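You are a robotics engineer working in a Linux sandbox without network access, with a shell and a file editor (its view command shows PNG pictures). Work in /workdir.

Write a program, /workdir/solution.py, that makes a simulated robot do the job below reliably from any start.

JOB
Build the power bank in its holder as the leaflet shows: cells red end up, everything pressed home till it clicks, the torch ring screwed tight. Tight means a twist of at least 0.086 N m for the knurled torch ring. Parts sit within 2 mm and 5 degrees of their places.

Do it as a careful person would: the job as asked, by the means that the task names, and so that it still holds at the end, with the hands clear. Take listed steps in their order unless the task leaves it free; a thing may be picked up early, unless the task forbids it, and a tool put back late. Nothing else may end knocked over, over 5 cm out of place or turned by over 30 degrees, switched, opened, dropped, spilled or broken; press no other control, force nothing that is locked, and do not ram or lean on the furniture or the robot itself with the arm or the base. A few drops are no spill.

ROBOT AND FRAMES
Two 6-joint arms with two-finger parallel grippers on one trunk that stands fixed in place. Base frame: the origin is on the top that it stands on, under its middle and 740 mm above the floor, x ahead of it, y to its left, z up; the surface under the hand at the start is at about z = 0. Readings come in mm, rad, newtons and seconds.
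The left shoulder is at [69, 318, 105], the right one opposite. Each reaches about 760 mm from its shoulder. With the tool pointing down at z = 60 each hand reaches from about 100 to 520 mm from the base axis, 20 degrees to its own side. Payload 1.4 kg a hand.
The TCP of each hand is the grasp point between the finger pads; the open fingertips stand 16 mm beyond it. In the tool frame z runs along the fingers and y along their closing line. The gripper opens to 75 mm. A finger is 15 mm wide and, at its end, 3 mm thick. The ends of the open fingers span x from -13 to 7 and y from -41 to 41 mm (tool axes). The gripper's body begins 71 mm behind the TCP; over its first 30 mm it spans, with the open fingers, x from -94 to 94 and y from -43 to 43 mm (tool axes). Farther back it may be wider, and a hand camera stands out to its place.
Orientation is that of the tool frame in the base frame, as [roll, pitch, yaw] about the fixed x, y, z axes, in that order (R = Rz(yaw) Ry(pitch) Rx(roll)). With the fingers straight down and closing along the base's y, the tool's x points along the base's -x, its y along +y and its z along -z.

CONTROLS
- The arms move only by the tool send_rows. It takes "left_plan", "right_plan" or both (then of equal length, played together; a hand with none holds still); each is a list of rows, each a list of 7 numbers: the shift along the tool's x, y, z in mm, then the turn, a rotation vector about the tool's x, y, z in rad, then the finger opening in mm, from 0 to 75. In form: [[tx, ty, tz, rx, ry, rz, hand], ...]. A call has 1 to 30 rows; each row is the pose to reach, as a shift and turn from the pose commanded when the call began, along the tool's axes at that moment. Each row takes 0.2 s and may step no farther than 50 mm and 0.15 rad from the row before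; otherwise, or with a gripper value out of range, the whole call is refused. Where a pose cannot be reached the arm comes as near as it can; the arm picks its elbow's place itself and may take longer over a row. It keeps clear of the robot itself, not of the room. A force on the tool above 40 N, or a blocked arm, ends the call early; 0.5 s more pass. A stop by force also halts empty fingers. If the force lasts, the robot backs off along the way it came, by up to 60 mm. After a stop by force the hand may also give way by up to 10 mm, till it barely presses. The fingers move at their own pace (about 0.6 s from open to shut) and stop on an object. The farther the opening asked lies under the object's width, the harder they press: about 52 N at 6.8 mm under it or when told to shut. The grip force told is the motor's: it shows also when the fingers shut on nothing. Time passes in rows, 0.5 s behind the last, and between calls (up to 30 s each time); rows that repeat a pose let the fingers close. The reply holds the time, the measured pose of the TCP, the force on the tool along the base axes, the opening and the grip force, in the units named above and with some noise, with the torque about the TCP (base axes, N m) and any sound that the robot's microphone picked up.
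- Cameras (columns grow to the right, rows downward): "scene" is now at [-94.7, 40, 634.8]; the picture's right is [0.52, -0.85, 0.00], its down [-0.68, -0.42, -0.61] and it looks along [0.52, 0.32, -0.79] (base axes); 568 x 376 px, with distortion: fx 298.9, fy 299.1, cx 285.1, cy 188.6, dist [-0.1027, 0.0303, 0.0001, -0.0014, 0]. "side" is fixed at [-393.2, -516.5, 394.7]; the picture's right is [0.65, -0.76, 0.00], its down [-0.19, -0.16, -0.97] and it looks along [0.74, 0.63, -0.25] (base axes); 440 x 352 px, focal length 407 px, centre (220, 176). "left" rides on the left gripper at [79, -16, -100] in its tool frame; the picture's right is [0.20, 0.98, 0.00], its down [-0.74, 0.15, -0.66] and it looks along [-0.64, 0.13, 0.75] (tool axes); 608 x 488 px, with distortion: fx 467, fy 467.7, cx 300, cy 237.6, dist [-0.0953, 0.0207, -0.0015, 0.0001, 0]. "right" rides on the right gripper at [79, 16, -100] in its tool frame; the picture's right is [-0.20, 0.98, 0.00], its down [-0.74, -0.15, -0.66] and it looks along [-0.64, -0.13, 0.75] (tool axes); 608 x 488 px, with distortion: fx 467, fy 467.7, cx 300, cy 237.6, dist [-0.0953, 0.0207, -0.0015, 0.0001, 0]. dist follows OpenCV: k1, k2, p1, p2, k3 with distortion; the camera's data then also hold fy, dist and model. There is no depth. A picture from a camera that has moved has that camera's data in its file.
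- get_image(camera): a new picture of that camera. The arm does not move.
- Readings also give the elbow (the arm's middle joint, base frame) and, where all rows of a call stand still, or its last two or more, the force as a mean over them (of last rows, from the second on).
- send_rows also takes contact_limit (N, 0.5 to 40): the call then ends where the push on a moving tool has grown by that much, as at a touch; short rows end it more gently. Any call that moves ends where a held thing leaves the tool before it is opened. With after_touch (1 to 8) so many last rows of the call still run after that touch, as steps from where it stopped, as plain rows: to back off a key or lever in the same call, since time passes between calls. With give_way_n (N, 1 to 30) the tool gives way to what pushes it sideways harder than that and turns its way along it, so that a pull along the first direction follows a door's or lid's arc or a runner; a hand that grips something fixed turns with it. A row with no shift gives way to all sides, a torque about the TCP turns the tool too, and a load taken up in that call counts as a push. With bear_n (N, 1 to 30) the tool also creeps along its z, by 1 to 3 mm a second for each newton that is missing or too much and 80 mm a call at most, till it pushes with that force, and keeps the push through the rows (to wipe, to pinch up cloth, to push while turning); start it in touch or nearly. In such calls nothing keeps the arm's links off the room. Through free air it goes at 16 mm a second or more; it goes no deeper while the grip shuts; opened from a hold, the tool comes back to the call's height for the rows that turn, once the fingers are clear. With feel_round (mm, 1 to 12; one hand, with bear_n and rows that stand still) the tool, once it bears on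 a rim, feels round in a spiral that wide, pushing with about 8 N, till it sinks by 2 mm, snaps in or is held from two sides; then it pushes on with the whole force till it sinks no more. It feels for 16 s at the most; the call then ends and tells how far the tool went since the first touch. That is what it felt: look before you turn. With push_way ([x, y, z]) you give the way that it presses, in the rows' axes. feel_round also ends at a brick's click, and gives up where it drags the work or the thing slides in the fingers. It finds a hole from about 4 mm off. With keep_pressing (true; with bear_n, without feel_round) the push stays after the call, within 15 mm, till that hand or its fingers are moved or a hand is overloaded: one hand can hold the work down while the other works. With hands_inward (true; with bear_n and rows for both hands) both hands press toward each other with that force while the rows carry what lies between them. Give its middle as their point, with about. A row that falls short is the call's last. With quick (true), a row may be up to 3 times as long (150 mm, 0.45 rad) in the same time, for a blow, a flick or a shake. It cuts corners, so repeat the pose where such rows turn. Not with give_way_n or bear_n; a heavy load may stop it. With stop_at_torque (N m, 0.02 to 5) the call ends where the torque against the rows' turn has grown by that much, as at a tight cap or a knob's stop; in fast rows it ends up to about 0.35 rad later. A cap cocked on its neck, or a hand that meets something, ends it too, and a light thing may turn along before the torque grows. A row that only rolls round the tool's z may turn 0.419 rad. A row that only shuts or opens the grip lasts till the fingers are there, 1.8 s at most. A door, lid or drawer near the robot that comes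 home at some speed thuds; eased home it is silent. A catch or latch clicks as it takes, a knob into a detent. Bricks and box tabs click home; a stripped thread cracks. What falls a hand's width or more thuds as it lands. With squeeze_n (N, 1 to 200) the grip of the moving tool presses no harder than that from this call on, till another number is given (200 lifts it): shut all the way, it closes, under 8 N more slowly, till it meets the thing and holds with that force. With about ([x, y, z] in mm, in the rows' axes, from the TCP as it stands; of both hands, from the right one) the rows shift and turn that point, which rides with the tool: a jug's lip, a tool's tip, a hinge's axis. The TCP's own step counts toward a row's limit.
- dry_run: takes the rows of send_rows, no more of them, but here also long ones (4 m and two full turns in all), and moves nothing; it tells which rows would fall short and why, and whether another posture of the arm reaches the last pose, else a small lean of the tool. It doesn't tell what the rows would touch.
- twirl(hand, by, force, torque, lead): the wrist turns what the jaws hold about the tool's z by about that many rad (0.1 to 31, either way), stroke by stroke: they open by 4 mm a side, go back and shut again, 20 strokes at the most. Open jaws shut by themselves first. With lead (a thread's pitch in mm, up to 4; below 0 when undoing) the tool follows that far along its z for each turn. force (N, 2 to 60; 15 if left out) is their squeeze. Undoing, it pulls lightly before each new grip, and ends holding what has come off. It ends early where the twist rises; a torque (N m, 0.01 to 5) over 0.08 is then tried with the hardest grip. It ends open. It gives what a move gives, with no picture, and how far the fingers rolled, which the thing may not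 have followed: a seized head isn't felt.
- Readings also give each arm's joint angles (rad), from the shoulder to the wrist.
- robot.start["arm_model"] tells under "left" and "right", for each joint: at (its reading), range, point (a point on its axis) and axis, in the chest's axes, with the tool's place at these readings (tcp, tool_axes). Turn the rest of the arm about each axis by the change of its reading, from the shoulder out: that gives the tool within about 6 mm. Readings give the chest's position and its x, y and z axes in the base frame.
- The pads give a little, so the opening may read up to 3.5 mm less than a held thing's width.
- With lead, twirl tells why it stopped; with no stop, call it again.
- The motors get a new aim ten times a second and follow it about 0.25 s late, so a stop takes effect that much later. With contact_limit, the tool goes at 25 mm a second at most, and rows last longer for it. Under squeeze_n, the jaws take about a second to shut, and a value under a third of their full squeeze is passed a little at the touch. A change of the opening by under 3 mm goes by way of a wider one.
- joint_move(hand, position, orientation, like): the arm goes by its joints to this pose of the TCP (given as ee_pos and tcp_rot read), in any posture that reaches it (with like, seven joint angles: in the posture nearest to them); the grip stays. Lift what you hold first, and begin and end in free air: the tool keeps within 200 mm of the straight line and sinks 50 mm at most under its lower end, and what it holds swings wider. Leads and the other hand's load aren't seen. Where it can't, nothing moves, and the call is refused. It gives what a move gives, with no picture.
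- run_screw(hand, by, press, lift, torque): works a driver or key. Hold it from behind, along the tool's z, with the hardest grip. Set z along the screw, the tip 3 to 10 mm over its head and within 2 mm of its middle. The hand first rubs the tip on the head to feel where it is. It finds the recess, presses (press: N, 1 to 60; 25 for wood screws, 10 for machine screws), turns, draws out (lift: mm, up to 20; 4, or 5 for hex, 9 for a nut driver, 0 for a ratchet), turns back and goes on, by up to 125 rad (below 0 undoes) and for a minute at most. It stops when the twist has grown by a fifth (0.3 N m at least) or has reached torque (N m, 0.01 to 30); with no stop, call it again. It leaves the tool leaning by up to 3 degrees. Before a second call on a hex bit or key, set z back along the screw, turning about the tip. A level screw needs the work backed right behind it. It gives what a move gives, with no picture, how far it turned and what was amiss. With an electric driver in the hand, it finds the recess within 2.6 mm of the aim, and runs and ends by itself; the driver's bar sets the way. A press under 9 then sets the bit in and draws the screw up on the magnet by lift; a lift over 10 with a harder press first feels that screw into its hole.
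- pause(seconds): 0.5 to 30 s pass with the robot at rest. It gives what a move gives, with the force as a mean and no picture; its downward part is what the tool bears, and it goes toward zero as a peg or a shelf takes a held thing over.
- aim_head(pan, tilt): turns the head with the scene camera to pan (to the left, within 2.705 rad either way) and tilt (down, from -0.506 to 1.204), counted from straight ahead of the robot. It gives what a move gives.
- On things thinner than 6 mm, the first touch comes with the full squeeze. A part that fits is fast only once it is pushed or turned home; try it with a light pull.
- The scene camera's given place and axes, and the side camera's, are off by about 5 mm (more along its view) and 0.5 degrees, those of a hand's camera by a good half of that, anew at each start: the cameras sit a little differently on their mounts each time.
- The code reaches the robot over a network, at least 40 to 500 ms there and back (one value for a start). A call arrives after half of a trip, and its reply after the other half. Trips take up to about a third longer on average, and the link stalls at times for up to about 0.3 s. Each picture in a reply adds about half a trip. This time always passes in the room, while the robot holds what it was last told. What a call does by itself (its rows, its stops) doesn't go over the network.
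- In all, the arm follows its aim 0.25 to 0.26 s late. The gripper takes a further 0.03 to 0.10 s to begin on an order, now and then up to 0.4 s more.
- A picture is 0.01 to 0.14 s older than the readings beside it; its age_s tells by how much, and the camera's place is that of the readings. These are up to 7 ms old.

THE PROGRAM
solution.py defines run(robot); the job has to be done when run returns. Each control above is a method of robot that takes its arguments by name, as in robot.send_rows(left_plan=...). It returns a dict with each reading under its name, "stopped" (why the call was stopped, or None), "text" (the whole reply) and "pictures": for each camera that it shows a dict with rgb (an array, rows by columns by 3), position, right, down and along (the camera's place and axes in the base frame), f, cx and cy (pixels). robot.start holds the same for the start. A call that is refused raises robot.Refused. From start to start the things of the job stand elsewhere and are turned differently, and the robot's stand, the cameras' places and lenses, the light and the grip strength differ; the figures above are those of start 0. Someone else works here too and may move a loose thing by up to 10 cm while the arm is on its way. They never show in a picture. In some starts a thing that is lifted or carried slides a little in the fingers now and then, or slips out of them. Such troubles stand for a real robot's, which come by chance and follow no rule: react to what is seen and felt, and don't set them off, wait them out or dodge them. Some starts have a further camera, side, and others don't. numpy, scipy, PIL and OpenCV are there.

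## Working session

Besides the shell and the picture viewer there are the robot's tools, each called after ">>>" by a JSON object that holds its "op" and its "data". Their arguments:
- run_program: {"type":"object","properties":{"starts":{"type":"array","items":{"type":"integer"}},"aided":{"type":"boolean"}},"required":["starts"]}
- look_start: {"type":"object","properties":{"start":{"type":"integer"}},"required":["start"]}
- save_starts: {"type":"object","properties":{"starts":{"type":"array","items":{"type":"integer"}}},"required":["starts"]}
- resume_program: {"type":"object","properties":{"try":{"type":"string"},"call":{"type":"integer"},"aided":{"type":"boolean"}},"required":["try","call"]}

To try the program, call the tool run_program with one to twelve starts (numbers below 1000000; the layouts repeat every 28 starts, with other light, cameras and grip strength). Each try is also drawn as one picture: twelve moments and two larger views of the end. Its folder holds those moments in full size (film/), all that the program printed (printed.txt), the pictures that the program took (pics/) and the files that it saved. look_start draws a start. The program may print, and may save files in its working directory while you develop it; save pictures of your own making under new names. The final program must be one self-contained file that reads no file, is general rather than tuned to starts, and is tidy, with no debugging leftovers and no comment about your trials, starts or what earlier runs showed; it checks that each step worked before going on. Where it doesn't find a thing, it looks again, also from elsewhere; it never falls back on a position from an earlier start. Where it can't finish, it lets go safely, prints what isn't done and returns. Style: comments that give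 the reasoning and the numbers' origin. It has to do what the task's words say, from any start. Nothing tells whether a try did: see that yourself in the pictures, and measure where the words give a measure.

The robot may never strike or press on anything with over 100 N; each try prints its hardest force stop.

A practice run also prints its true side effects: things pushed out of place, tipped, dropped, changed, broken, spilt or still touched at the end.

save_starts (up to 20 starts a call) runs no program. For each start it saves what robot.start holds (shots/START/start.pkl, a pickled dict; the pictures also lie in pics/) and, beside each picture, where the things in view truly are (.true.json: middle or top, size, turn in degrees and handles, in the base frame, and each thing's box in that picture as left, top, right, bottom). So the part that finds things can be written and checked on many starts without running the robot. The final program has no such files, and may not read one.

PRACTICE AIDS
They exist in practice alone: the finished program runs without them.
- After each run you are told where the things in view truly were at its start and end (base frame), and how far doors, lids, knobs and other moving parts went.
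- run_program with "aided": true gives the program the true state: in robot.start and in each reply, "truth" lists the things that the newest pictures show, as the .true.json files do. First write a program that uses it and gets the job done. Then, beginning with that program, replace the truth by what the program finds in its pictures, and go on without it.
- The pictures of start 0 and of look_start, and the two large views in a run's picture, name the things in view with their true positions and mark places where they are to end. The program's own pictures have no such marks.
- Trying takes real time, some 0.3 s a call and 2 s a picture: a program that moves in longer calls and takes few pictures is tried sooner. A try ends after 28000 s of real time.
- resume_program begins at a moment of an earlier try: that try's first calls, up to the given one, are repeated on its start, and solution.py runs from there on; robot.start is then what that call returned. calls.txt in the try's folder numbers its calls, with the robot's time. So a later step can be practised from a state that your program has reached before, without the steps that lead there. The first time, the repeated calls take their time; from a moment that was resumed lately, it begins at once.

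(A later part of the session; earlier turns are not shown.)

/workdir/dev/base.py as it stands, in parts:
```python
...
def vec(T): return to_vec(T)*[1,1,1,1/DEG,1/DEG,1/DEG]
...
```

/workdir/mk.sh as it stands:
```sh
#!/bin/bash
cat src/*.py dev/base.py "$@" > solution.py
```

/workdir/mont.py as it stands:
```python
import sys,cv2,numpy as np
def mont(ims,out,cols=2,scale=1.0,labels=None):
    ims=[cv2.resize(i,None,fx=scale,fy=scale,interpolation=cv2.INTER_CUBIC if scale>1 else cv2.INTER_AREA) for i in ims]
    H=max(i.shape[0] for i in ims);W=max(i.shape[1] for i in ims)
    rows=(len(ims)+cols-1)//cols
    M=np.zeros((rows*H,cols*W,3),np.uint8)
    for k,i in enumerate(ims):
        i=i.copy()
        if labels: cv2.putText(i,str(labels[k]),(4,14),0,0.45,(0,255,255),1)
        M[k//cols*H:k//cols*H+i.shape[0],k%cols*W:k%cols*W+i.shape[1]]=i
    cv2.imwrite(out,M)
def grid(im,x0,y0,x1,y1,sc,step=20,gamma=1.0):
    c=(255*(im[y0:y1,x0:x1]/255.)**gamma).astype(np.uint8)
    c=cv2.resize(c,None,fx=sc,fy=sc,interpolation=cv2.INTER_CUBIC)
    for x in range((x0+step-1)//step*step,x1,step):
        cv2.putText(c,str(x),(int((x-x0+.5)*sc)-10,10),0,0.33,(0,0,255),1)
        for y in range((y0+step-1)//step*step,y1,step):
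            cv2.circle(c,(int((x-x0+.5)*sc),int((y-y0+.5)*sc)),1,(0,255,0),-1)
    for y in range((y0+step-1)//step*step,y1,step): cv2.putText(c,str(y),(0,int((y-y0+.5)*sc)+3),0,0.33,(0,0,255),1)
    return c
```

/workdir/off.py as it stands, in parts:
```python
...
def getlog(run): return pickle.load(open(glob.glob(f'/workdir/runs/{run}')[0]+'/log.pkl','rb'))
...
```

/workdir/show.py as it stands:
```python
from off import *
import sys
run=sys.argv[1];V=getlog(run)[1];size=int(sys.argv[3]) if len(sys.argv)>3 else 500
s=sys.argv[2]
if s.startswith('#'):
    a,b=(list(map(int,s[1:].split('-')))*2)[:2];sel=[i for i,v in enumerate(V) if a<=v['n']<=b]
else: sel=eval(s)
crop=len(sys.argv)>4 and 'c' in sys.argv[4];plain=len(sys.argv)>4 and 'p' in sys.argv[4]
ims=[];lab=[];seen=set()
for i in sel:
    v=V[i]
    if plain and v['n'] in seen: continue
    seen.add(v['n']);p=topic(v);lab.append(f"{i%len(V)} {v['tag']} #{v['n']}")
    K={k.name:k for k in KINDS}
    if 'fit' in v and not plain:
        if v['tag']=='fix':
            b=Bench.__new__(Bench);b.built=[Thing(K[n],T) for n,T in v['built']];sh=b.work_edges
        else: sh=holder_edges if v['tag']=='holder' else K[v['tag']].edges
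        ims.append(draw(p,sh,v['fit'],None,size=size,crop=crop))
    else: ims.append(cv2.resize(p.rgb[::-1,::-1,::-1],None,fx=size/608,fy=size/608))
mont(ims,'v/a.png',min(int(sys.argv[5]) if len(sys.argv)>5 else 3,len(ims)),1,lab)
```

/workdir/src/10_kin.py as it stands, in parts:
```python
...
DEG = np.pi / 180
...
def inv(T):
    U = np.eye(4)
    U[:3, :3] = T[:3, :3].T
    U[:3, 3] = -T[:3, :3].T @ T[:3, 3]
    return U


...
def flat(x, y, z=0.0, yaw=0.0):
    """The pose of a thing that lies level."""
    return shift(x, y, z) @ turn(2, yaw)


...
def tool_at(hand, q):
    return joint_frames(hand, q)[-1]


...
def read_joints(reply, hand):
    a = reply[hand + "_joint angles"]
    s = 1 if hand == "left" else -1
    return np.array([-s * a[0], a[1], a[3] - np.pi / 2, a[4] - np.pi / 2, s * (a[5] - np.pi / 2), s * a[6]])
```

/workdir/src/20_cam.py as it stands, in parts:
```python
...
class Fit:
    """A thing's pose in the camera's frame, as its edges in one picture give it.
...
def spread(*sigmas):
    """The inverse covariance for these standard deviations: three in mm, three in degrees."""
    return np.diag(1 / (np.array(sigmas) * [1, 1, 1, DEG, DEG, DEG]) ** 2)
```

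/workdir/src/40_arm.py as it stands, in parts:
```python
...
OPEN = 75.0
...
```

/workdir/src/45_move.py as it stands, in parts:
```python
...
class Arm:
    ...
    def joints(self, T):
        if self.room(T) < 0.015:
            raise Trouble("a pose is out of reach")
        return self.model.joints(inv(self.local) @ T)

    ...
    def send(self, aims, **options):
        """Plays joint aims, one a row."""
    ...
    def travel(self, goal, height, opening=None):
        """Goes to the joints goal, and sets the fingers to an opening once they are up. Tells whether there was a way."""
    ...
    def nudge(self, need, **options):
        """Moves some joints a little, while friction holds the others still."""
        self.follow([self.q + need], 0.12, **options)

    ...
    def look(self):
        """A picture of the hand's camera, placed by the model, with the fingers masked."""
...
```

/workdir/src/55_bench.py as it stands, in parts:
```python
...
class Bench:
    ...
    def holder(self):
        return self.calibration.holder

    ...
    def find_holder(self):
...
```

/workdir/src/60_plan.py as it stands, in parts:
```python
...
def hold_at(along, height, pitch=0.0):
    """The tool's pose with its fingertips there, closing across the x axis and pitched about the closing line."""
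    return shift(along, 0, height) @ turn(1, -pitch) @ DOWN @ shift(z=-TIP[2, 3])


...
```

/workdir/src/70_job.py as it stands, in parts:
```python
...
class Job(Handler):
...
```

```bash
cd /workdir && sed -n '/^=== orange/,$p' runs/023_start3/log.txt | sed -E 's/ +/ /g' | cut -c1-150 | head -120; tail -1 runs/023_start3/log.txt
```

```text
=== orange cell spacer t 782.3 call 523
 inspect True [450.22 200.98 1.08 0.17 0.08 105.81] moved [-2.62 0.37 0.09] things 9
 grip 0.8 left [0. 0. 2.5 0. 0. 0. ] 60.0 q [-19.75 38.04 -11.32 -21.64 -0.98 -56.77]
 close 1.0 180 [ 2.55 -1.36 0.75 -0.1 0.28 -0.58]
 lined 1 [ 0.1 -0.12 0.01]
 at [ 0.06 0.43 -0.2 0.35 -0.19 0.01]
 held 0.99 157 [-2.61 -0.04 -0.47 0.37 -0.18 -0.28] 43.1
 held 0.99 157 [ 0.06 0.01 -0.07 0.01 -0.03 -0. ] 43.1
 fix 1.0 15 [ 0.52 0.53 -0.1 0.07 -0.02 0.15] sd [1.2 0.15 0.88]
 lined 5 [-2.14 0.43 0.01]
 held 0.99 156 [-0.06 -0.03 0.12 0.01 0.1 0.05] 43.1
 fix 0.94 29 [ 0.75 -1.04 0.36 -0.19 -0.02 0.24] sd [1.18 0.1 0.78]
 lined 5 [-0.03 -0.21 0.02]
 entered [0.14 0.34 0.12 0.01 0.23 0.08] []
 MISSED
 held 0.99 157 [-0.01 -0. 0.02 0. 0.02 0.05] 43.1
 fix 0.79 23 [-0.77 0.97 0.03 0.16 0.01 -0.25] sd [1.29 0.12 0.81]
 lined 4 [ 0.12 -0. -0.23]
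 held 1.0 159 [ 0.11 0.04 -0.16 0.01 -0.11 -0.02] 43.1
 fix 1.0 15 [-0.16 0.04 -0.04 0.01 0.01 -0.05] sd [1.4 0.15 0.91]
 lined 0 [ 0.06 0.11 -0.21]
 entered [ 0.87 0.21 0.2 -0.11 -0.12 0.07] []
 MISSED
 held 1.0 159 [-0.05 -0.03 0.09 -0.07 0.06 0.04] 43.1
 fix 1.0 15 [ 0.36 -1.12 0.35 -0.19 -0.01 0.11] sd [1.4 0.15 0.91]
 lined 5 [ 0.3 -0.08 -0.13]
 held 0.99 158 [ 0.04 0.01 -0.05 0.03 -0.01 0. ] 43.1
 fix 1.0 16 [ 0.35 0.38 -0.04 0.05 -0.02 0.09] sd [1.39 0.15 0.91]
 lined 0 [ 0.28 -0.04 -0.13]
 entered [ 0.31 -0.08 0.95 -0.46 0.16 0.05] []
 MISSED
 held 1.0 159 [-0.08 -0.04 0.13 -0.02 0.1 0.03] 43.1
 fix 0.97 30 [-0.43 0.16 1.43 -0.03 -0.04 -0.2 ] sd [1.39 0.12 0.83]
 lined 4 [ 0.09 0.02 -0.1 ]
 held 1.0 159 [ 0.07 0.02 -0.09 -0.02 -0.06 0. ] 43.1
 fix 1.0 14 [ 0.14 -1.3 0.36 -0.22 0. 0.05] sd [1.5 0.15 0.93]
 lined 0 [ 0.06 0.09 -0.1 ]
 entered [-0.68 -0.26 -0.82 -0.34 -0.09 0.16] []
 MISSED
 held 0.99 158 [-0.05 -0.02 0.08 0. 0.08 0.02] 43.1
 fix 0.93 28 [ 0.5 -1.34 1.64 -0.3 -0.03 0.11] sd [1.49 0.12 0.84]
 lined 5 [ 0.02 -1.01 -0.21]
 held 1.0 159 [ 0.04 0.02 -0.05 0.01 -0.02 0. ] 43.1
 fix 1.0 16 [ 0.13 1.28 -0.28 0.2 -0.01 0.02] sd [1.58 0.16 0.94]
 lined 2 [ 0.09 -0.4 -0.05]
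 entered [-1.89 0.11 -2.31 -0.71 0.34 0.2 ] []
 pushed 7.0 [-1.84 0.92 4.05 -0.53 0.35 0.21] []
 pushed 14 [-1.05 1.01 3.64 0.06 0.39 0.12] []
 fix 0.48 129 [-0.51 0.07 1.05 -0.53 -0.45 0.17] sd [0.23 0.06 0.18]
 measure orange cell spacer 0.98 [-0.66 0.55 5.38 9.31 2.08 0.06] [([314.0, 330.0, 83.0], -90.0, 10)]
=== red contact plate t 912.6 call 605
 inspect True [449.33 534.64 13.28 -0.68 0.22 89. ] moved [ 0.4 -2.52 1.33] things 8
 grip 3.3 left [ 0. 0. -1.31 0. -10. 0. ] 54.0 q [ 32.06 44.52 -25.77 -19.35 6.25 54.19]
 close 0.99 134 [-1.03 0.48 -0.83 0.02 -0.04 -0.04]
 lined 0 [ 0.2 -0.36 -0.1 ]
 at [ 0.57 1.28 1.23 -0.41 0.28 0.01]
 held 0.99 120 [ 1.54 -0.09 0.27 0.51 -0.36 0.04] 36.8
 held 0.94 114 [-0.24 -0.03 0.2 0.01 0.07 0.01] 36.8
 fix 1.0 36 [-3.31 0.06 0.07 0. 0.24 -0.58] sd [0.38 0.1 0.27]
 lined 1 [ 0.12 -0.29 -0.26]
 held 0.87 105 [-0.32 -0.05 0.46 0.17 0.28 -0.02] 36.8
 fix 0.94 30 [ 1.41 -0.7 0.53 -0.04 -0.03 0.28] sd [0.33 0.09 0.32]
 lined 5 [ 0.25 -0.05 0.14]
 entered [-0.61 -0.87 5.12 -0.78 0.04 -0.17] []
 MISSED
 held 0.96 116 [ 0.35 0.04 -0.47 -0.07 -0.22 0.04] 36.8
 fix 0.68 23 [ 0.45 0.89 -0.06 0.11 -0.08 -0.06] sd [0.36 0.08 0.26]
 lined 5 [0.31 0.59 0.14]
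 held 0.95 115 [-0.03 -0. 0.06 0.06 0.04 0.03] 36.8
 fix 0.94 30 [-0.12 -0.13 -0.1 0.09 -0.01 -0.02] sd [0.39 0.08 0.35]
 lined 1 [0.39 0.11 0.14]
 entered [-0.36 0.29 4.65 -0.29 -0.42 -0.16] []
 MISSED
 held 0.94 114 [-0.04 -0.01 0.08 -0.31 0.11 -0.01] 36.8
 fix 0.94 30 [ 1.34 0.17 -0.29 0.09 -0.09 0.19] sd [0.42 0.08 0.39]
 lined 5 [0.9 1.72 0.14]
 held 0.93 113 [ 0.11 0.02 -0.11 0. -0.04 0.01] 36.8
 fix 0.97 31 [ 0.67 -0.12 0.04 0.08 -0.05 0.1 ] sd [0.43 0.08 0.41]
 lined 5 [1.37 1.66 0.09]
 entered [-0.78 0.42 -0.81 -0.14 -0.13 -0.11] []
 MISSED
 held 0.92 111 [-0.07 -0.02 0.01 0.15 -0.02 0.01] 36.8
 fix 0.85 28 [ 0.92 -0.18 -0.5 0.03 -0.05 0.25] sd [0.43 0.08 0.36]
 lined 5 [-0.55 -0.76 -0.3 ]
 held 0.95 115 [-0.1 0.01 0.11 0.04 0.07 -0.01] 36.8
 fix 0.67 24 [ 0.07 -0.29 -0.43 0.02 -0.01 0.05] sd [0.4 0.07 0.28]
 lined 1 [ 0.03 -0.19 -0.24]
 # 676 send_rows {'heard': 'snap'}
 entered [-0.59 0.48 -0.75 -0.05 0.4 0.28] ['snap']
 MISSED
 held 0.94 114 [ 0.12 -0. -0.17 0.02 -0.1 0.03] 36.8
 fix 0.94 29 [-0.81 -0.44 0.27 -0.22 0.17 -0.1 ] sd [0.38 0.08 0.33]
 lined 4 [-0.1 -0.06 -0.17]
 held 0.95 115 [-0.14 -0.01 0.21 -0.02 0.13 0.01] 36.8
 fix 0.97 30 [-0.28 0.48 0.05 -0.02 0.04 0.04] sd [0.37 0.08 0.38]
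 lined 1 [ 0.06 -0.17 -0.17]
 entered [ 0.08 0.17 -1.23 -0.09 0.47 0.14] ['snap']
 fix 0.43 112 [-1.2 -0.52 -0.42 0.09 -0.17 -0.25] sd [0.2 0.05 0.22]
 measure red contact plate 0.95 [-1.75 0.19 0.75 -1.45 -0.3 -0.25] [([315.0, 331.0, 81.0], -90.0, 0)]
=== board t 1050.4 call 691
 inspect True [187.66 432.21 0.44 -2.63 -3.68 82.47] moved [-0.04 2.29 -0.88] things 7
 grip 1.0 left [0. 0. 1.5 0. 0. 0. ] 52.0 q [ 54.61 -7.99 47.88 -37.11 -4.73 25.43]
 close 0.87 96 [ 1.99 1.99 -1.06 3.76 0.95 0.38]
 lined 1 [ 0.51 0.02 -0.05]
 at [-0.22 0.36 -0.44 0. 0.2 -0.05]
 held 0.8 70 [-0.25 -0.3 0.77 -2.16 -0.32 -0.01] 34.6
 held 0.79 69 [-0.34 -0.13 0.39 -0.25 0.31 0.04] 34.6
 fix 0.98 57 [-0.96 -0.15 -0.25 0.67 -0.14 -0.51] sd [0.5 0.08 0.71]
 lined 2 [-0.09 0.13 -0.11]
 held 0.75 66 [ 0.06 -0.04 0.03 -0.39 -0.24 -0.04] 34.6
 fix 0.98 53 [ 0.45 -1.06 1.01 -0.18 -0.02 0.15] sd [0.51 0.07 0.71]
 lined 2 [ 0.04 -0.3 0.09]
 entered [ 0.27 0.08 -0.89 -0.21 -0.34 -0.16] []
 MISSED
 held 0.77 67 [-0.06 -0.02 0.08 0.03 0.17 0.01] 34.6
 fix 1.0 53 [ 2.44 0.21 0.73 0.04 -0.1 0.28] sd [0.4 0.07 0.67]
 lined 5 [-0.32 0.59 -0.02]
 held 0.79 69 [ 0. 0.07 -0.17 0.33 0.18 0.08] 34.6
 fix 1.0 54 [-0.27 0.06 0.6 0.02 -0.05 -0.09] sd [0.45 0.07 0.68]
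 lined 0 [-0.41 -0.16 -0.17]
end 878 calls 2722 s, cpu 67
```

```bash
cd /workdir && sed -n '/^=== board/,$p' runs/023_start3/log.txt | grep -vE "held|lined" | sed -E 's/ +/ /g' | cut -c1-150 | head -50; echo; grep -E "^===|MISSED|TROUBLE|measure|pressed" runs/023_start3/log.txt | sed -E 's/ +/ /g' | cut -c1-130 | head -44
```

```text
=== board t 1050.4 call 691
 inspect True [187.66 432.21 0.44 -2.63 -3.68 82.47] moved [-0.04 2.29 -0.88] things 7
 grip 1.0 left [0. 0. 1.5 0. 0. 0. ] 52.0 q [ 54.61 -7.99 47.88 -37.11 -4.73 25.43]
 close 0.87 96 [ 1.99 1.99 -1.06 3.76 0.95 0.38]
 at [-0.22 0.36 -0.44 0. 0.2 -0.05]
 fix 0.98 57 [-0.96 -0.15 -0.25 0.67 -0.14 -0.51] sd [0.5 0.08 0.71]
 fix 0.98 53 [ 0.45 -1.06 1.01 -0.18 -0.02 0.15] sd [0.51 0.07 0.71]
 entered [ 0.27 0.08 -0.89 -0.21 -0.34 -0.16] []
 MISSED
 fix 1.0 53 [ 2.44 0.21 0.73 0.04 -0.1 0.28] sd [0.4 0.07 0.67]
 fix 1.0 54 [-0.27 0.06 0.6 0.02 -0.05 -0.09] sd [0.45 0.07 0.68]
 entered [-0.37 0.74 -2.03 0.31 0.27 0.29] []
 pushed 5.0 [0.02 0.86 0.95 0.37 0.29 0.21] []
 pushed 10 [0.56 0.82 0.89 0.49 0.26 0.11] []
 fix 0.66 96 [-0.09 -0.65 -0.15 0.71 0.16 -0.16] sd [0.2 0.05 0.23]
 measure board 0.88 [-0.07 0.3 3.26 -3.1 0.6 -0.2 ] [([318.0, 331.0, 92.0], 90.0, 2)]
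=== sleeve t 1116.7 call 734
 inspect True [511.1 31.36 3.16 -0.77 0.83 24.28] moved [-0.16 -4.35 3.54] things 6
 grip 5.2 left [ 0. -6.74 36.76 -17.95 -9.92 1.57] 75.0 q [-26.04 48.48 -35.45 -27.96 -5.84 50.51]
 close 0.95 59 [ 0.88 1.11 -1.85 0.13 0.03 0.16]
 at [ 0.2 -1.17 -0.24 0.12 -0.15 0.13]
 fix 0.0 0 [0. 0. 0. 0. 0. 0.] sd [1.6 1.8 1.03]
 fix 0.0 0 [0. 0. 0. 0. 0. 0.] sd [1.59 1.79 1.02]
 entered [ 2.49 11.4 3.05 2.08 0.31 -0.42] []
 MISSED
 fix 0.0 0 [0. 0. 0. 0. 0. 0.] sd [1.56 1.74 1. ]
 fix 0.0 0 [0. 0. 0. 0. 0. 0.] sd [1.56 1.74 1. ]
 entered [-1.44 6.85 1.58 0.85 0.49 0.2 ] []
 MISSED
 fix 0.0 0 [0. 0. 0. 0. 0. 0.] sd [1.57 1.75 1.01]
 fix 0.0 0 [0. 0. 0. 0. 0. 0.] sd [1.56 1.74 1. ]
 entered [ 1.36 -2.42 0.15 -0.82 -0.07 0.21] []
 MISSED
 fix 0.0 0 [0. 0. 0. 0. 0. 0.] sd [1.57 1.75 1.01]
 fix 0.0 0 [0. 0. 0. 0. 0. 0.] sd [1.56 1.74 1. ]
 entered [-1.23 1.85 -1.65 0.48 0.17 0.21] []
 MISSED
 fix 0.0 0 [0. 0. 0. 0. 0. 0.] sd [1.56 1.74 1. ]
 fix 0.0 0 [0. 0. 0. 0. 0. 0.] sd [1.56 1.74 1. ]
 entered [-1.25 1.8 -1.37 0.11 -0.19 -0.12] []
 MISSED
 fix 0.0 0 [0. 0. 0. 0. 0. 0.] sd [1.57 1.75 1. ]
 fix 0.0 0 [0. 0. 0. 0. 0. 0.] sd [1.57 1.75 1. ]
 entered [ 0.82 -2.16 0.47 -0.47 -0.49 -0.03] []
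 MISSED
 fix 0.0 0 [0. 0. 0. 0. 0. 0.] sd [1.56 1.75 1. ]
 fix 0.0 0 [0. 0. 0. 0. 0. 0.] sd [1.57 1.75 1. ]
 entered [ 2. 0.51 -0.57 0.09 0.02 -0.04] []
 MISSED
 fix 0.0 0 [0. 0. 0. 0. 0. 0.] sd [1.56 1.74 1. ]

=== blue contact plate t 139.0 call 98
 measure blue contact plate 0.93 [-0.1 -0.19 -0.06 -0.31 -0.12 -0.27] [([315.0, 330.0, 12.0], -90.0, 0)]
=== grey cell spacer t 179.4 call 125
 MISSED
 MISSED
 measure grey cell spacer 0.99 [-0.32 -0.23 0.65 -0.59 0.26 -0.02] [([315.0, 330.0, 18.0], 90.0, 0)]
=== cell t 259.2 call 177
 pressed [-42.22 -11.15 84.83] to [-42.78 -11.34 77.84] ['snap']
 measure cell 0.97 [-0.43 0.97 -0.01 -0.01 0.01 -0. ] []
=== cell t 320.6 call 217
 pressed [-20.96 -10.08 84.5 ] to [-21.59 -9.58 76.94] ['snap']
 measure cell 1.0 [-0.12 -0.11 -0. -0. -0. 0. ] []
=== cell t 378.1 call 254
 pressed [ -0.4 -11.14 84.27] to [ 0.52 -10.6 77.32] ['snap']
 measure cell 0.97 [-0.26 0.28 -0. -0. -0. 0. ] []
=== cell t 429.5 call 288
 pressed [ 20.39 -10.86 83.33] to [21.65 -9.1 77.24] ['snap']
 measure cell 0.97 [ 0.23 -0.67 0. 0. -0.01 0. ] []
=== cell t 483.9 call 324
 pressed [ 41.93 -10.19 85.36] to [41.77 -9.69 77.46] ['snap']
 measure cell 0.97 [-0.12 0.05 -0. -0. -0. -0. ] []
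=== cell t 523.0 call 353
 pressed [-41.91 10.26 84.11] to [-41.85 10.2 77.44] ['snap']
 measure cell 1.0 [-0.06 -0.06 -0.01 -0. 0.01 0. ] [([325.0, 288.0, 45.0], -36.0, 0)]
=== cell t 576.0 call 389
 pressed [-20.74 10.55 84.5 ] to [-20.49 9.06 79.16] ['snap']
 measure cell 0.97 [-0.19 0.26 0. -0. -0. 0. ] [([328.0, 309.0, 46.0], 149.0, 5)]
=== cell t 638.1 call 427
 pressed [-0.41 10.87 84.55] to [-0.42 10.49 77.9 ] ['snap']
 measure cell 1.0 [ 0.03 0.23 0. -0. -0.01 -0. ] [([325.0, 330.0, 45.0], -134.0, 0)]
=== cell t 679.1 call 456
 pressed [21.97 9.82 84.67] to [20.73 9.51 77.35] ['snap']
 measure cell 1.0 [ 0.24 -0.52 0. 0. -0.01 0. ] [([325.0, 351.0, 45.0], -86.0, 0)]
=== cell t 736.1 call 492
 pressed [40.66 10.22 84.95] to [41.41 9.56 77.51] ['snap']
 measure cell 0.94 [-0.07 -0.7 -0. 0.01 0.01 -0. ] [([325.0, 372.0, 45.0], -10.0, 0)]
=== orange cell spacer t 782.3 call 523
 MISSED
 MISSED
 MISSED
 MISSED
 measure orange cell spacer 0.98 [-0.66 0.55 5.38 9.31 2.08 0.06] [([314.0, 330.0, 83.0], -90.0, 10)]
=== red contact plate t 912.6 call 605
 MISSED
```

```bash
cd /workdir && grep -E "^===|MISSED|TROUBLE|measure|pressed|pushed|entered|^end" runs/023_start27/log.txt | sed -E 's/ +/ /g' | cut -c1-130 
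```

```text
=== blue contact plate t 178.1 call 106
 entered [ 0.01 0.25 -1.13 0.69 -0.09 0.13] []
 measure blue contact plate 0.94 [ 0.18 -0.59 -0.35 -0.5 -0.07 0.12] [([316.0, -120.0, 12.0], -90.0, 0)]
=== grey cell spacer t 221.3 call 135
 entered [ 0.04 0.11 -2.01 0.5 0.32 0.1 ] []
 pushed 6.0 [ 0.7 -0.41 0.58 0.5 0.2 0.08] ['snap']
 pushed 12 [ 0.57 -0.42 0.58 0.51 0.2 0.07] ['snap']
 measure grey cell spacer 0.99 [-0.05 -0.17 0.2 -0.55 0.13 -0.02] [([315.0, -120.0, 18.0], 90.0, 0)]
=== cell t 262.1 call 163
 entered [ 0.53 0.01 -2.61 0.03 -0.38 0.35] []
 pressed [-42.27 -11.02 84.57] to [-42.5 -10.22 77.91] ['snap']
 measure cell 1.0 [ 0.14 0.04 -0.02 -0. 0.01 -0. ] [([325.0, -162.0, 45.0], -127.0, 0)]
=== cell t 307.2 call 194
 entered [-0.14 -0.47 -2.47 -0.05 0.05 0.24] []
 pressed [ 41.25 -10.7 84.87] to [ 42.19 -11.05 77.42] ['snap']
 measure cell 1.0 [ 0.6 -0.64 -0.01 0. 0.02 0. ] [([326.0, -78.0, 45.0], -30.0, 1)]
=== cell t 363.5 call 230
 entered [-0.27 -0.04 -1.83 -0.15 0.27 0.16] []
 pressed [ 20.47 -10.95 84.75] to [ 20.01 -11.18 77.22] ['snap']
 measure cell 1.0 [-0.17 -0.05 -0.01 -0. -0. -0. ] [([326.0, -78.0, 45.0], -30.0, 1), ([326.0, -99.0, 45.0], 48.0, 0)]
=== cell t 416.9 call 264
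 entered [ 0.25 -0.34 -2.11 0.1 0.21 0.26] []
 pressed [ 0.86 -10.43 85.06] to [ 0.21 -10.02 77.29] ['snap']
 measure cell 1.0 [ 0.09 0.44 -0. -0. -0. -0. ] [([326.0, -99.0, 45.0], 48.0, 0), ([326.0, -120.0, 45.0], 148.0, 0)]
=== cell t 468.6 call 298
 entered [-0.03 -0.24 -3.11 -0.5 0.51 -0. ] []
 pressed [-20.53 -9.96 84.23] to [-19.73 -10.2 77.31] ['snap']
 measure cell 1.0 [ 0.18 0.59 -0. -0. -0. -0. ] [([326.0, -141.0, 45.0], 95.0, 0), ([326.0, -120.0, 45.0], 148.0, 0)]
=== cell t 518.1 call 330
 entered [ 1.82 -2.24 -0.82 -0.26 -0.98 -0.47] []
 MISSED
 entered [-0.85 -0.29 -0.46 -0.3 0.47 0.04] []
 MISSED
 entered [ 0.62 -0.75 -3.55 -0.16 -0.04 -0.27] []
 pressed [41.55 10.49 83.53] to [40.73 10.15 76.69] ['snap']
 measure cell 1.0 [ 0.02 -0.08 -0.01 0. 0.01 -0. ] [([305.0, -78.0, 45.0], -165.0, 0)]
=== cell t 615.5 call 391
 entered [-0.91 0.24 -1.83 0.34 -0.22 -0.14] []
 pressed [19.84 10.18 85.87] to [20.1 11.29 77.64] ['snap']
 measure cell 1.0 [-0.42 0.14 -0.01 -0. 0. -0. ] [([305.0, -99.0, 45.0], 157.0, 0), ([305.0, -78.0, 45.0], -165.0, 0)]
=== cell t 669.2 call 426
 entered [-0.6 0.18 -3.82 -0.02 -0.41 -0.18] []
 pressed [ 0.49 10.78 83.46] to [-0.34 11.24 77.02] ['snap']
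 measure cell 1.0 [ 0.02 -0.12 0. -0. -0.01 -0. ] [([305.0, -99.0, 45.0], 157.0, 0), ([305.0, -120.0, 45.0], -118.0, 0)]
=== cell t 728.5 call 464
 entered [ 0.4 0.61 -2.06 0.15 -0.16 -0.18] []
 pressed [-21.86 10.7 85.27] to [-20.9 11.43 77.18] ['snap']
 measure cell 1.0 [ 0.21 0.3 -0.01 0. 0.01 0. ] [([304.0, -141.0, 45.0], -26.0, 0)]
=== cell t 768.2 call 490
 entered [ 0.33 -0.3 -3.6 0.6 -0.01 0.01] []
 pressed [-43.22 10.27 83.71] to [-43.39 11.28 77. ] ['snap']
 measure cell 1.0 [-0.19 0.53 -0.01 -0. -0. -0. ] [([304.0, -162.0, 45.0], -177.0, 0)]
=== orange cell spacer t 822.6 call 524
 entered [-0.27 0.15 -3.12 0.92 0.6 0.1 ] []
 pushed 7.0 [ 0.69 -0.85 0.28 0.57 0.44 0.13] ['snap']
 pushed 14 [ 0.58 -0.94 0.5 0.56 0.43 0.15] ['snap']
 measure orange cell spacer 1.0 [-0.1 0. 0.12 -0.2 0.12 0.09] [([315.0, -120.0, 78.0], -90.0, 0)]
=== red contact plate t 869.3 call 556
 entered [-2.88 -1.23 -0.38 -0.27 0.93 0.08] []
 MISSED
 entered [-2.02 -1.26 -0.17 -0.55 0.35 -0.15] []
 MISSED
 entered [-0.03 -1.14 -0.21 -0.85 0.01 -0.12] []
 MISSED
 entered [-2.36 -2.22 -3.26 -0.69 0.2 -0.02] []
 measure red contact plate 0.99 [-0.14 -0.02 0.16 -0.03 0.23 -0.29] [([315.0, -120.0, 81.0], -90.0, 0)]
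=== board t 970.4 call 619
 entered [-1.05 1.45 -2.23 1.29 0.17 -0.07] []
 pushed 5.0 [-0.58 0.92 -0.45 1.31 0.06 -0.16] []
 pushed 10 [-0.58 0.91 -0.51 1.31 0.06 -0.16] []
 measure board 0.89 [-0.39 0.46 -0.01 0.56 0.54 0.09] [([314.0, -120.0, 90.0], -90.0, 0)]
=== sleeve t 1025.5 call 653
 entered [-0.71 0.53 -4.75 1.03 0.4 0.02] []
 entered [ 0.08 -1.2 -3.91 0.39 -0.16 -0.06] []
 pushed 7.0 [-0.03 -1.56 0.05 0.26 -0.21 -0.05] ['snap']
 pushed 14 [ 0.53 -1.25 0.04 0.15 -0.22 0.23] ['snap']
 measure sleeve 0.96 [-0.26 -0.07 0.08 -0.06 0.38 0.02] []
=== cover t 1085.7 call 691
 entered [ 0.39 -0.69 -1.67 0.58 -0.13 -0.13] ['snap']
 MISSED
 entered [ 0.13 -0.14 -1.59 0.48 0.19 -0.16] ['snap']
 MISSED
 entered [ 1.32 -0.15 -1.84 0.6 -0.04 -0.1 ] ['snap']
 pushed 6.0 [ 1.15 -0.5 3.95 0.45 -0.08 -0.14] ['snap']
 pushed 12 [ 1.33 -0.6 4.01 0.34 -0.12 -0.18] ['snap']
 measure cover 0.96 [ 1.44 0.08 -0.34 0.55 0.9 0.02] []
=== reflector t 1158.5 call 738
TROUBLE the reflector cannot be gripped where it lies Traceback (most recent call last):
TROUBLE the reflector cannot be gripped where it lies Traceback (most recent call last):
TROUBLE the reflector cannot be gripped where it lies Traceback (most recent call last):
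end 1038 calls 1959 s, cpu 75
```

```bash
cd /workdir && cat > t17.py <<'EOF'
from off import *
import sys
L,V=getlog(sys.argv[1]);a,b=map(int,sys.argv[2].split('-'))
F={v['n']:v for v in V if v['tag']=='fix'}
prev=None;last=None
for n,name,k,r in L:
    if not a<=n<=b: continue
    if 'follow' in r:
        goal,q,mv,lead,hand,free=r['follow'];raw=read_joints(r,hand)
        if prev is not None: print(n,'want',(goal-prev)/DEG,'got',(q-prev)/DEG,'lead',lead[[1,3,4,5]]/DEG,round(r['clock'],1))
        prev=q
    elif name=='send_rows':
        h='left' if 'left_ee_pos' in r else 'right';print(n,'other',round(r['clock'],1))
    if n in F:
        v=F[n];E=inv(v['fit'])@inv(tool_at(v['hand'],v['q'])@v['mount'])
        T=tool_at(v['hand'],v['q'])
        if last is not None: print('     FIX',n,vec(inv(last@T)@E@T))
        last=E
EOF
python3 t17.py 023_start3 533-600
```

```text
534 want [0.   0.18 0.   0.   0.   0.  ] got [ 0.01  0.1   0.08 -0.16  0.   -0.01] lead [ 0.75 -0.23 -0.07  0.11] 799.0
535 other 800.5
536 want [-0.01 -1.02 -4.31  5.31  0.    0.02] got [-0.13 -1.01 -3.76  5.07 -0.02  0.18] lead [-0.68  0.66 -0.07  0.73] 802.5
539 want [ 16.48 -36.04  33.25   2.37   0.05 -30.72] got [ 16.83 -35.91  33.78   2.2    0.34 -30.92] lead [ 0.55 -0.99  0.01 -0.6 ] 807.5
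540 want [-0.33 -0.96  2.37 -3.01 -0.29  0.18] got [-0.39 -1.19  2.42 -2.86 -0.32  0.23] lead [-0.68 -0.96 -0.7   0.52] 809.3
542 want [ 0.    0.    0.   -0.19  0.15  0.  ] got [ 0.07 -0.01 -0.01 -0.39  0.14 -0.02] lead [-0.06 -0.99  0.72 -0.02] 811.3
543 want [ 0.    0.    0.    0.2  -0.09  0.  ] got [ 0.04 -0.01 -0.03  0.5   0.05  0.03] lead [-0.06  0.53 -0.69 -0.02] 813.1
544 want [ 0.    0.    0.   -0.27 -0.2   0.  ] got [-0.01  0.02  0.01 -0.52 -0.39 -0.12] lead [-0.06 -0.96 -0.72 -0.02] 815.0
545 want [0.   0.   0.   0.25 0.2  0.  ] got [-0.02  0.2  -0.1   0.27  0.16  0.07] lead [-0.06  0.46  0.73 -0.02] 816.8
546 want [0.   0.   0.   0.08 0.   0.  ] got [ 0.02 -0.03  0.01 -0.4  -0.06 -0.06] lead [-0.06  0.45  0.03 -0.02] 818.6
547 want [0.   0.   0.   0.47 0.09 0.  ] got [ 0.08 -0.02 -0.    0.02  0.14 -0.03] lead [-0.06  0.54  0.74 -0.02] 820.4
     FIX 548 [-0.27 -1.12  0.52  0.27  0.    0.08]
549 want [0.   0.   0.   0.26 0.   0.  ] got [-0.16 -0.06  0.07  0.12  0.04 -0.06] lead [-0.06  0.61  0.02 -0.02] 822.4
550 want [0.   0.   0.   0.   0.27 0.37] got [ 0.2   0.05 -0.06  0.03  0.17  0.4 ] lead [-0.06 -0.14  0.73  0.5 ] 824.2
551 want [ 0.    0.    0.    0.09 -0.19  0.  ] got [ 0.01  0.02 -0.03  0.2  -0.26  0.03] lead [-0.06  0.63 -0.69 -0.02] 826.0
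552 want [ 0.    0.    0.   -0.08  0.   -0.28] got [-0.13 -0.01  0.01 -0.08  0.04 -0.12] lead [-0.05 -0.92  0.04 -0.54] 827.8
553 want [0.   0.   0.   0.   0.21 0.  ] got [-0.01  0.   -0.02  0.    0.29 -0.04] lead [-0.05 -0.15  0.75 -0.05] 829.6
554 want [0.   2.04 0.   0.   0.   0.  ] got [ 0.    1.33 -0.2   0.22  0.    0.05] lead [ 0.52 -0.15  0.03 -0.05] 831.7
555 other 834.3
556 want [-0.01 -0.89  0.11 -0.21 -0.09  0.06] got [-0.1  -0.83  0.11 -0.   -0.1   0.11] lead [-0.63 -0.15  0.03 -0.05] 836.2
557 want [ 0.27 -0.41  0.08 -0.21 -0.23 -0.31] got [ 0.35 -0.29  0.11 -0.32 -0.35 -0.5 ] lead [-0.63 -0.92 -0.67 -0.59] 838.0
     FIX 558 [ 0.83  0.64  0.1  -0.16  0.04 -0.24]
559 want [ 0.    0.    0.    0.29 -0.26  0.  ] got [-0.32  0.02 -0.02  0.24 -0.17  0.38] lead [-0.07  0.62 -0.65 -0.02] 840.0
560 want [0.   0.   0.   0.07 0.39 0.  ] got [ 0.1   0.03 -0.07  0.44  0.4  -0.09] lead [-0.07  0.63  0.74 -0.02] 841.8
561 want [ 0.    0.    0.   -0.3  -0.15 -0.25] got [-0.05 -0.04 -0.02 -0.29 -0.3  -0.1 ] lead [-0.07 -0.9  -0.67 -0.53] 843.7
562 want [0.   0.   0.   0.   0.23 0.  ] got [ 0.07  0.01  0.01 -0.01  0.13  0.06] lead [-0.07 -0.16  0.74 -0.04] 845.5
     FIX 563 [ 0.12  0.04 -0.04 -0.02 -0.   -0.04]
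564 want [0.   1.81 0.   0.   0.   0.  ] got [ 0.12  1.11 -0.17  0.16 -0.06 -0.07] lead [ 0.53 -0.16  0.05 -0.04] 847.5
565 other 850.1
566 want [-0.27 -0.81  0.03 -0.06  0.05  0.08] got [-0.1  -0.8   0.38 -0.32 -0.04  0.11] lead [-0.67 -0.16  0.05 -0.04] 851.9
567 want [-0.33 -0.47 -0.14  0.09  0.23  0.06] got [-0.28 -0.72 -0.31  0.44  0.3   0.06] lead [-0.67  0.58  0.75  0.49] 853.8
     FIX 568 [-0.52 -0.66  0.22  0.19 -0.05  0.16]
569 want [ 0.    0.    0.   -0.18 -0.16  0.  ] got [-0.24  0.04 -0.01 -0.04 -0.01  0.03] lead [-0.03 -0.9  -0.65 -0.04] 855.8
570 want [ 0.    0.    0.   -0.13  0.21  0.  ] got [ 0.26 -0.02  0.07 -0.4   0.26 -0.03] lead [-0.04 -0.92  0.74 -0.04] 857.6
571 want [ 0.    0.    0.    0.2  -0.44  0.  ] got [ 0.11  0.02 -0.07  0.37 -0.39 -0.07] lead [-0.03  0.54 -0.67 -0.04] 859.4
572 want [ 0.    0.    0.   -0.11 -0.22  0.  ] got [ 0.    0.01  0.03  0.07 -0.19 -0.01] lead [-0.03 -0.89 -0.67 -0.04] 861.2
573 want [ 0.    0.    0.   -0.21  0.    0.  ] got [-0.    0.01 -0.02 -0.15  0.    0.  ] lead [-0.03 -0.91  0.03 -0.04] 863.0
     FIX 574 [ 0.05  1.02 -0.36 -0.23  0.   -0.02]
575 want [0.   2.24 0.   0.   0.   0.  ] got [-0.    1.71 -0.41  0.42  0.28 -0.01] lead [ 0.55 -0.2   0.03 -0.04] 865.2
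576 other 867.8
577 want [-0.05 -0.76  0.   -0.01  0.06 -0.03] got [ 0.   -0.15  0.07 -0.02  0.09  0.  ] lead [-0.6  -0.2   0.03 -0.04] 869.6
578 want [ 0.35 -1.44  0.58 -0.66 -0.16 -0.48] got [ 0.23 -1.44  0.52 -0.9  -0.17 -0.52] lead [-0.6  -0.91 -0.68 -0.57] 871.4
     FIX 579 [ 0.84 -0.14  1.52  0.08 -0.   -0.3 ]
580 want [0.   0.   0.   0.41 0.   0.  ] got [-0.01  0.08 -0.08  0.64 -0.02 -0.01] lead [-0.03  0.52  0.03 -0.04] 873.5
581 want [ 0.    0.    0.   -0.15  0.    0.  ] got [ 0.   -0.06  0.07 -0.14  0.01  0.  ] lead [-0.03 -0.89  0.03 -0.04] 875.3
582 want [ 0.    0.    0.   -0.08  0.    0.  ] got [-0.    0.04 -0.1  -0.13 -0.    0.  ] lead [-0.03 -0.89  0.03 -0.04] 877.1
583 want [0.   0.   0.   0.15 0.   0.  ] got [ 0.02  0.06 -0.02  0.17 -0.01  0.02] lead [-0.03  0.49  0.03 -0.04] 878.9
     FIX 584 [-0.07 -0.9   0.39  0.22  0.02  0.06]
585 want [0.   1.68 0.   0.   0.   0.  ] got [-0.02  1.14 -0.11  0.12 -0.07 -0.03] lead [ 0.56 -0.2   0.03 -0.04] 881.0
586 other 883.6
587 want [-0.01 -1.06  0.02 -0.01 -0.02  0.12] got [-0.03 -0.86  0.05 -0.17 -0.18  0.13] lead [-0.6  -0.2   0.03 -0.04] 885.4
588 want [-0.19 -0.3  -0.15  0.    0.28  0.03] got [-0.3  -0.23 -0.7   0.09  0.27  0.01] lead [-0.6  -0.2   0.73  0.49] 887.2
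     FIX 589 [-0.48  0.22  1.33  0.08 -0.1   0.05]
590 want [0.   0.   0.   0.27 0.33 0.  ] got [ 0.12 -0.03  0.11  0.67  0.44  0.01] lead [-0.03  0.49  0.73 -0.03] 889.2
591 want [ 0.    0.    0.   -0.51 -0.3   0.  ] got [ 0.17 -0.    0.15 -0.24 -0.48 -0.19] lead [-0.03 -0.88 -0.68 -0.03] 891.0
592 want [ 0.    0.    0.   -0.42 -0.08  0.  ] got [-0.15  0.05 -0.04 -0.43 -0.28 -0.05] lead [-0.03 -0.91 -0.65 -0.03] 892.8
593 want [0.   0.   0.   0.   0.43 0.32] got [-0.11 -0.02  0.04 -0.    0.46  0.42] lead [-0.03 -0.24  0.72  0.5 ] 894.6
594 want [0.   0.   0.   0.   0.14 0.  ] got [ 0.27  0.   -0.01  0.    0.05 -0.05] lead [-0.03 -0.24  0.72 -0.05] 896.4
595 want [ 0.    0.    0.    0.   -0.32  0.  ] got [-0.27  0.01 -0.04  0.33 -0.21  0.04] lead [-0.03 -0.24 -0.63 -0.05] 898.2
     FIX 596 [-0.03  0.87 -0.29 -0.2   0.01  0.03]
597 want [ 0.    0.    0.   -0.27  0.32  0.  ] got [ 0.22 -0.03  0.06 -0.31  0.42 -0.  ] lead [-0.03 -0.91  0.73 -0.05] 900.2
598 want [ 0.    0.    0.    0.   -0.43  0.  ] got [-0.05 -0.   -0.    0.   -0.24 -0.1 ] lead [-0.03 -0.23 -0.64 -0.05] 902.0
599 want [0.   1.77 0.   0.   0.   0.  ] got [ 0.21  1.53  0.02  0.13  0.13 -0.06] lead [ 0.59 -0.23  0.03 -0.05] 903.9
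600 other 906.5
```

View /workdir/runs/023_start27/film.png

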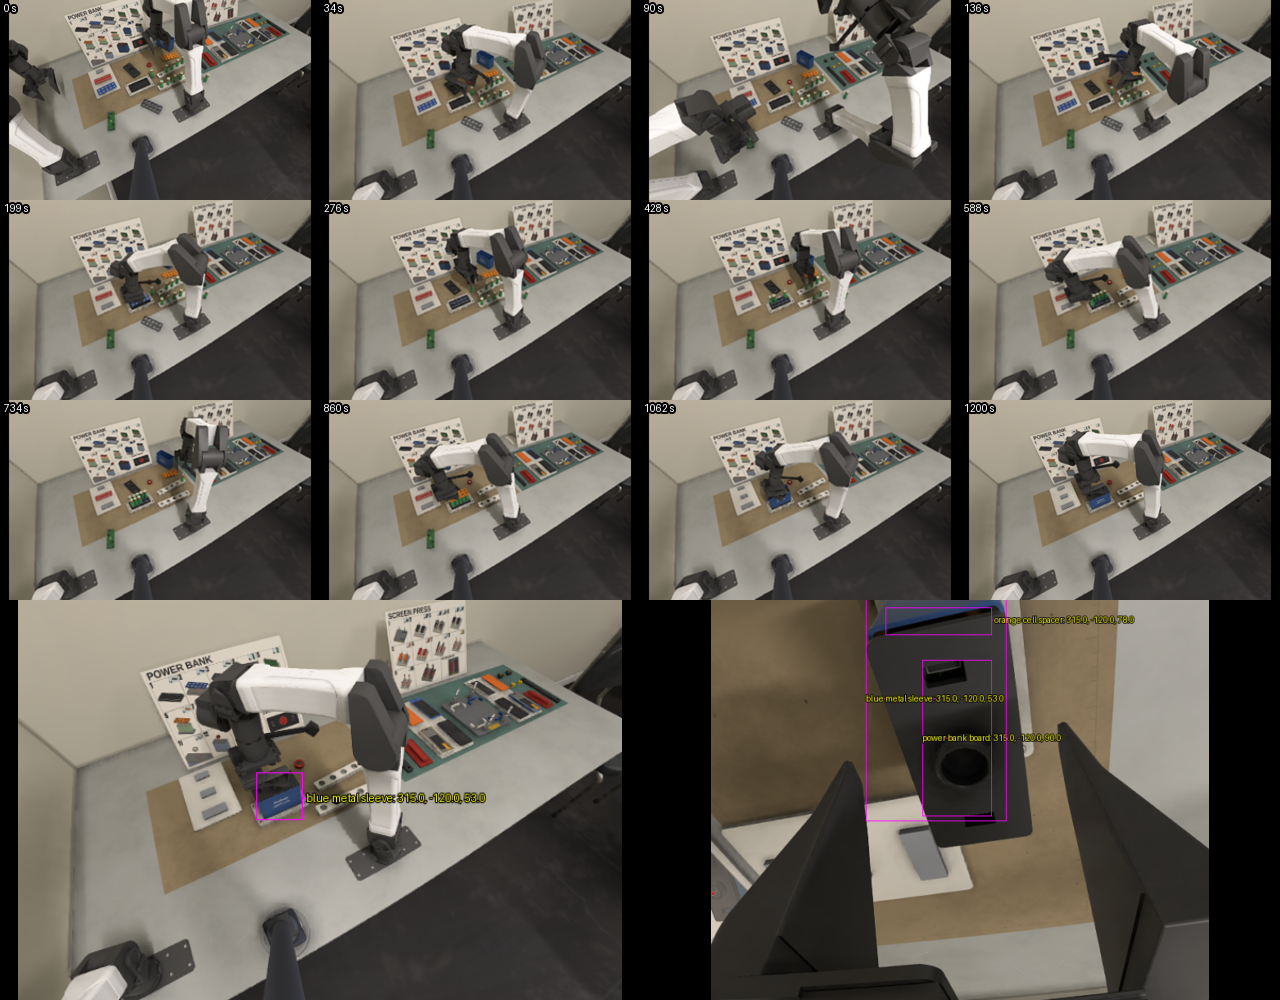

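```bash
cd /workdir && cat > dev/play.py <<'EOF'
def main(robot):
    j=Job(robot);j.find_holder();arm=j.arms[0]
    T=max((j.holder@flat(0,0,0,y)@hold_at(-25,60) for y in (0,np.pi)),key=arm.room)
    j.travel(arm,arm.joints(T),OPEN)
    D=[]
    def rec(tag):
        p=arm.look();g=inv(p.pose)@j.holder
        f=Fit(p,holder_edges,g,spread(3,3,3,1,1,1),(10,6,4,3,2))
        D.append((tag,arm.aim.copy(),arm.q+arm.ways*arm.BACKLASH,arm.model.joints(j.holder@inv(arm.model.mount@f.pose)),arm.ways.copy(),arm.reply[arm.hand+'_ft_force'],arm.reply[arm.hand+'_wrist_torque']))
    a0=arm.aim.copy();s=np.array([1,1,1,1,-1,1])*DEG*0.15
    for k in list(range(1,10))+list(range(8,-10,-1))+list(range(-8,10))+list(range(8,-1,-1)):
        arm.send([a0+s*k]*2);rec('stair')
    rng=np.random.default_rng(1)
    for k in range(16):
        need=np.r_[0,0,0,rng.uniform(-.4,.4,3)]*DEG
        arm.nudge(need);rec(need)
    pickle.dump(D,open('D.pkl','wb'))
EOF
./mk.sh dev/play.py; python3 show.py 023_start3 "#420-427" 600 "" 2
```

```text
(no output)
```

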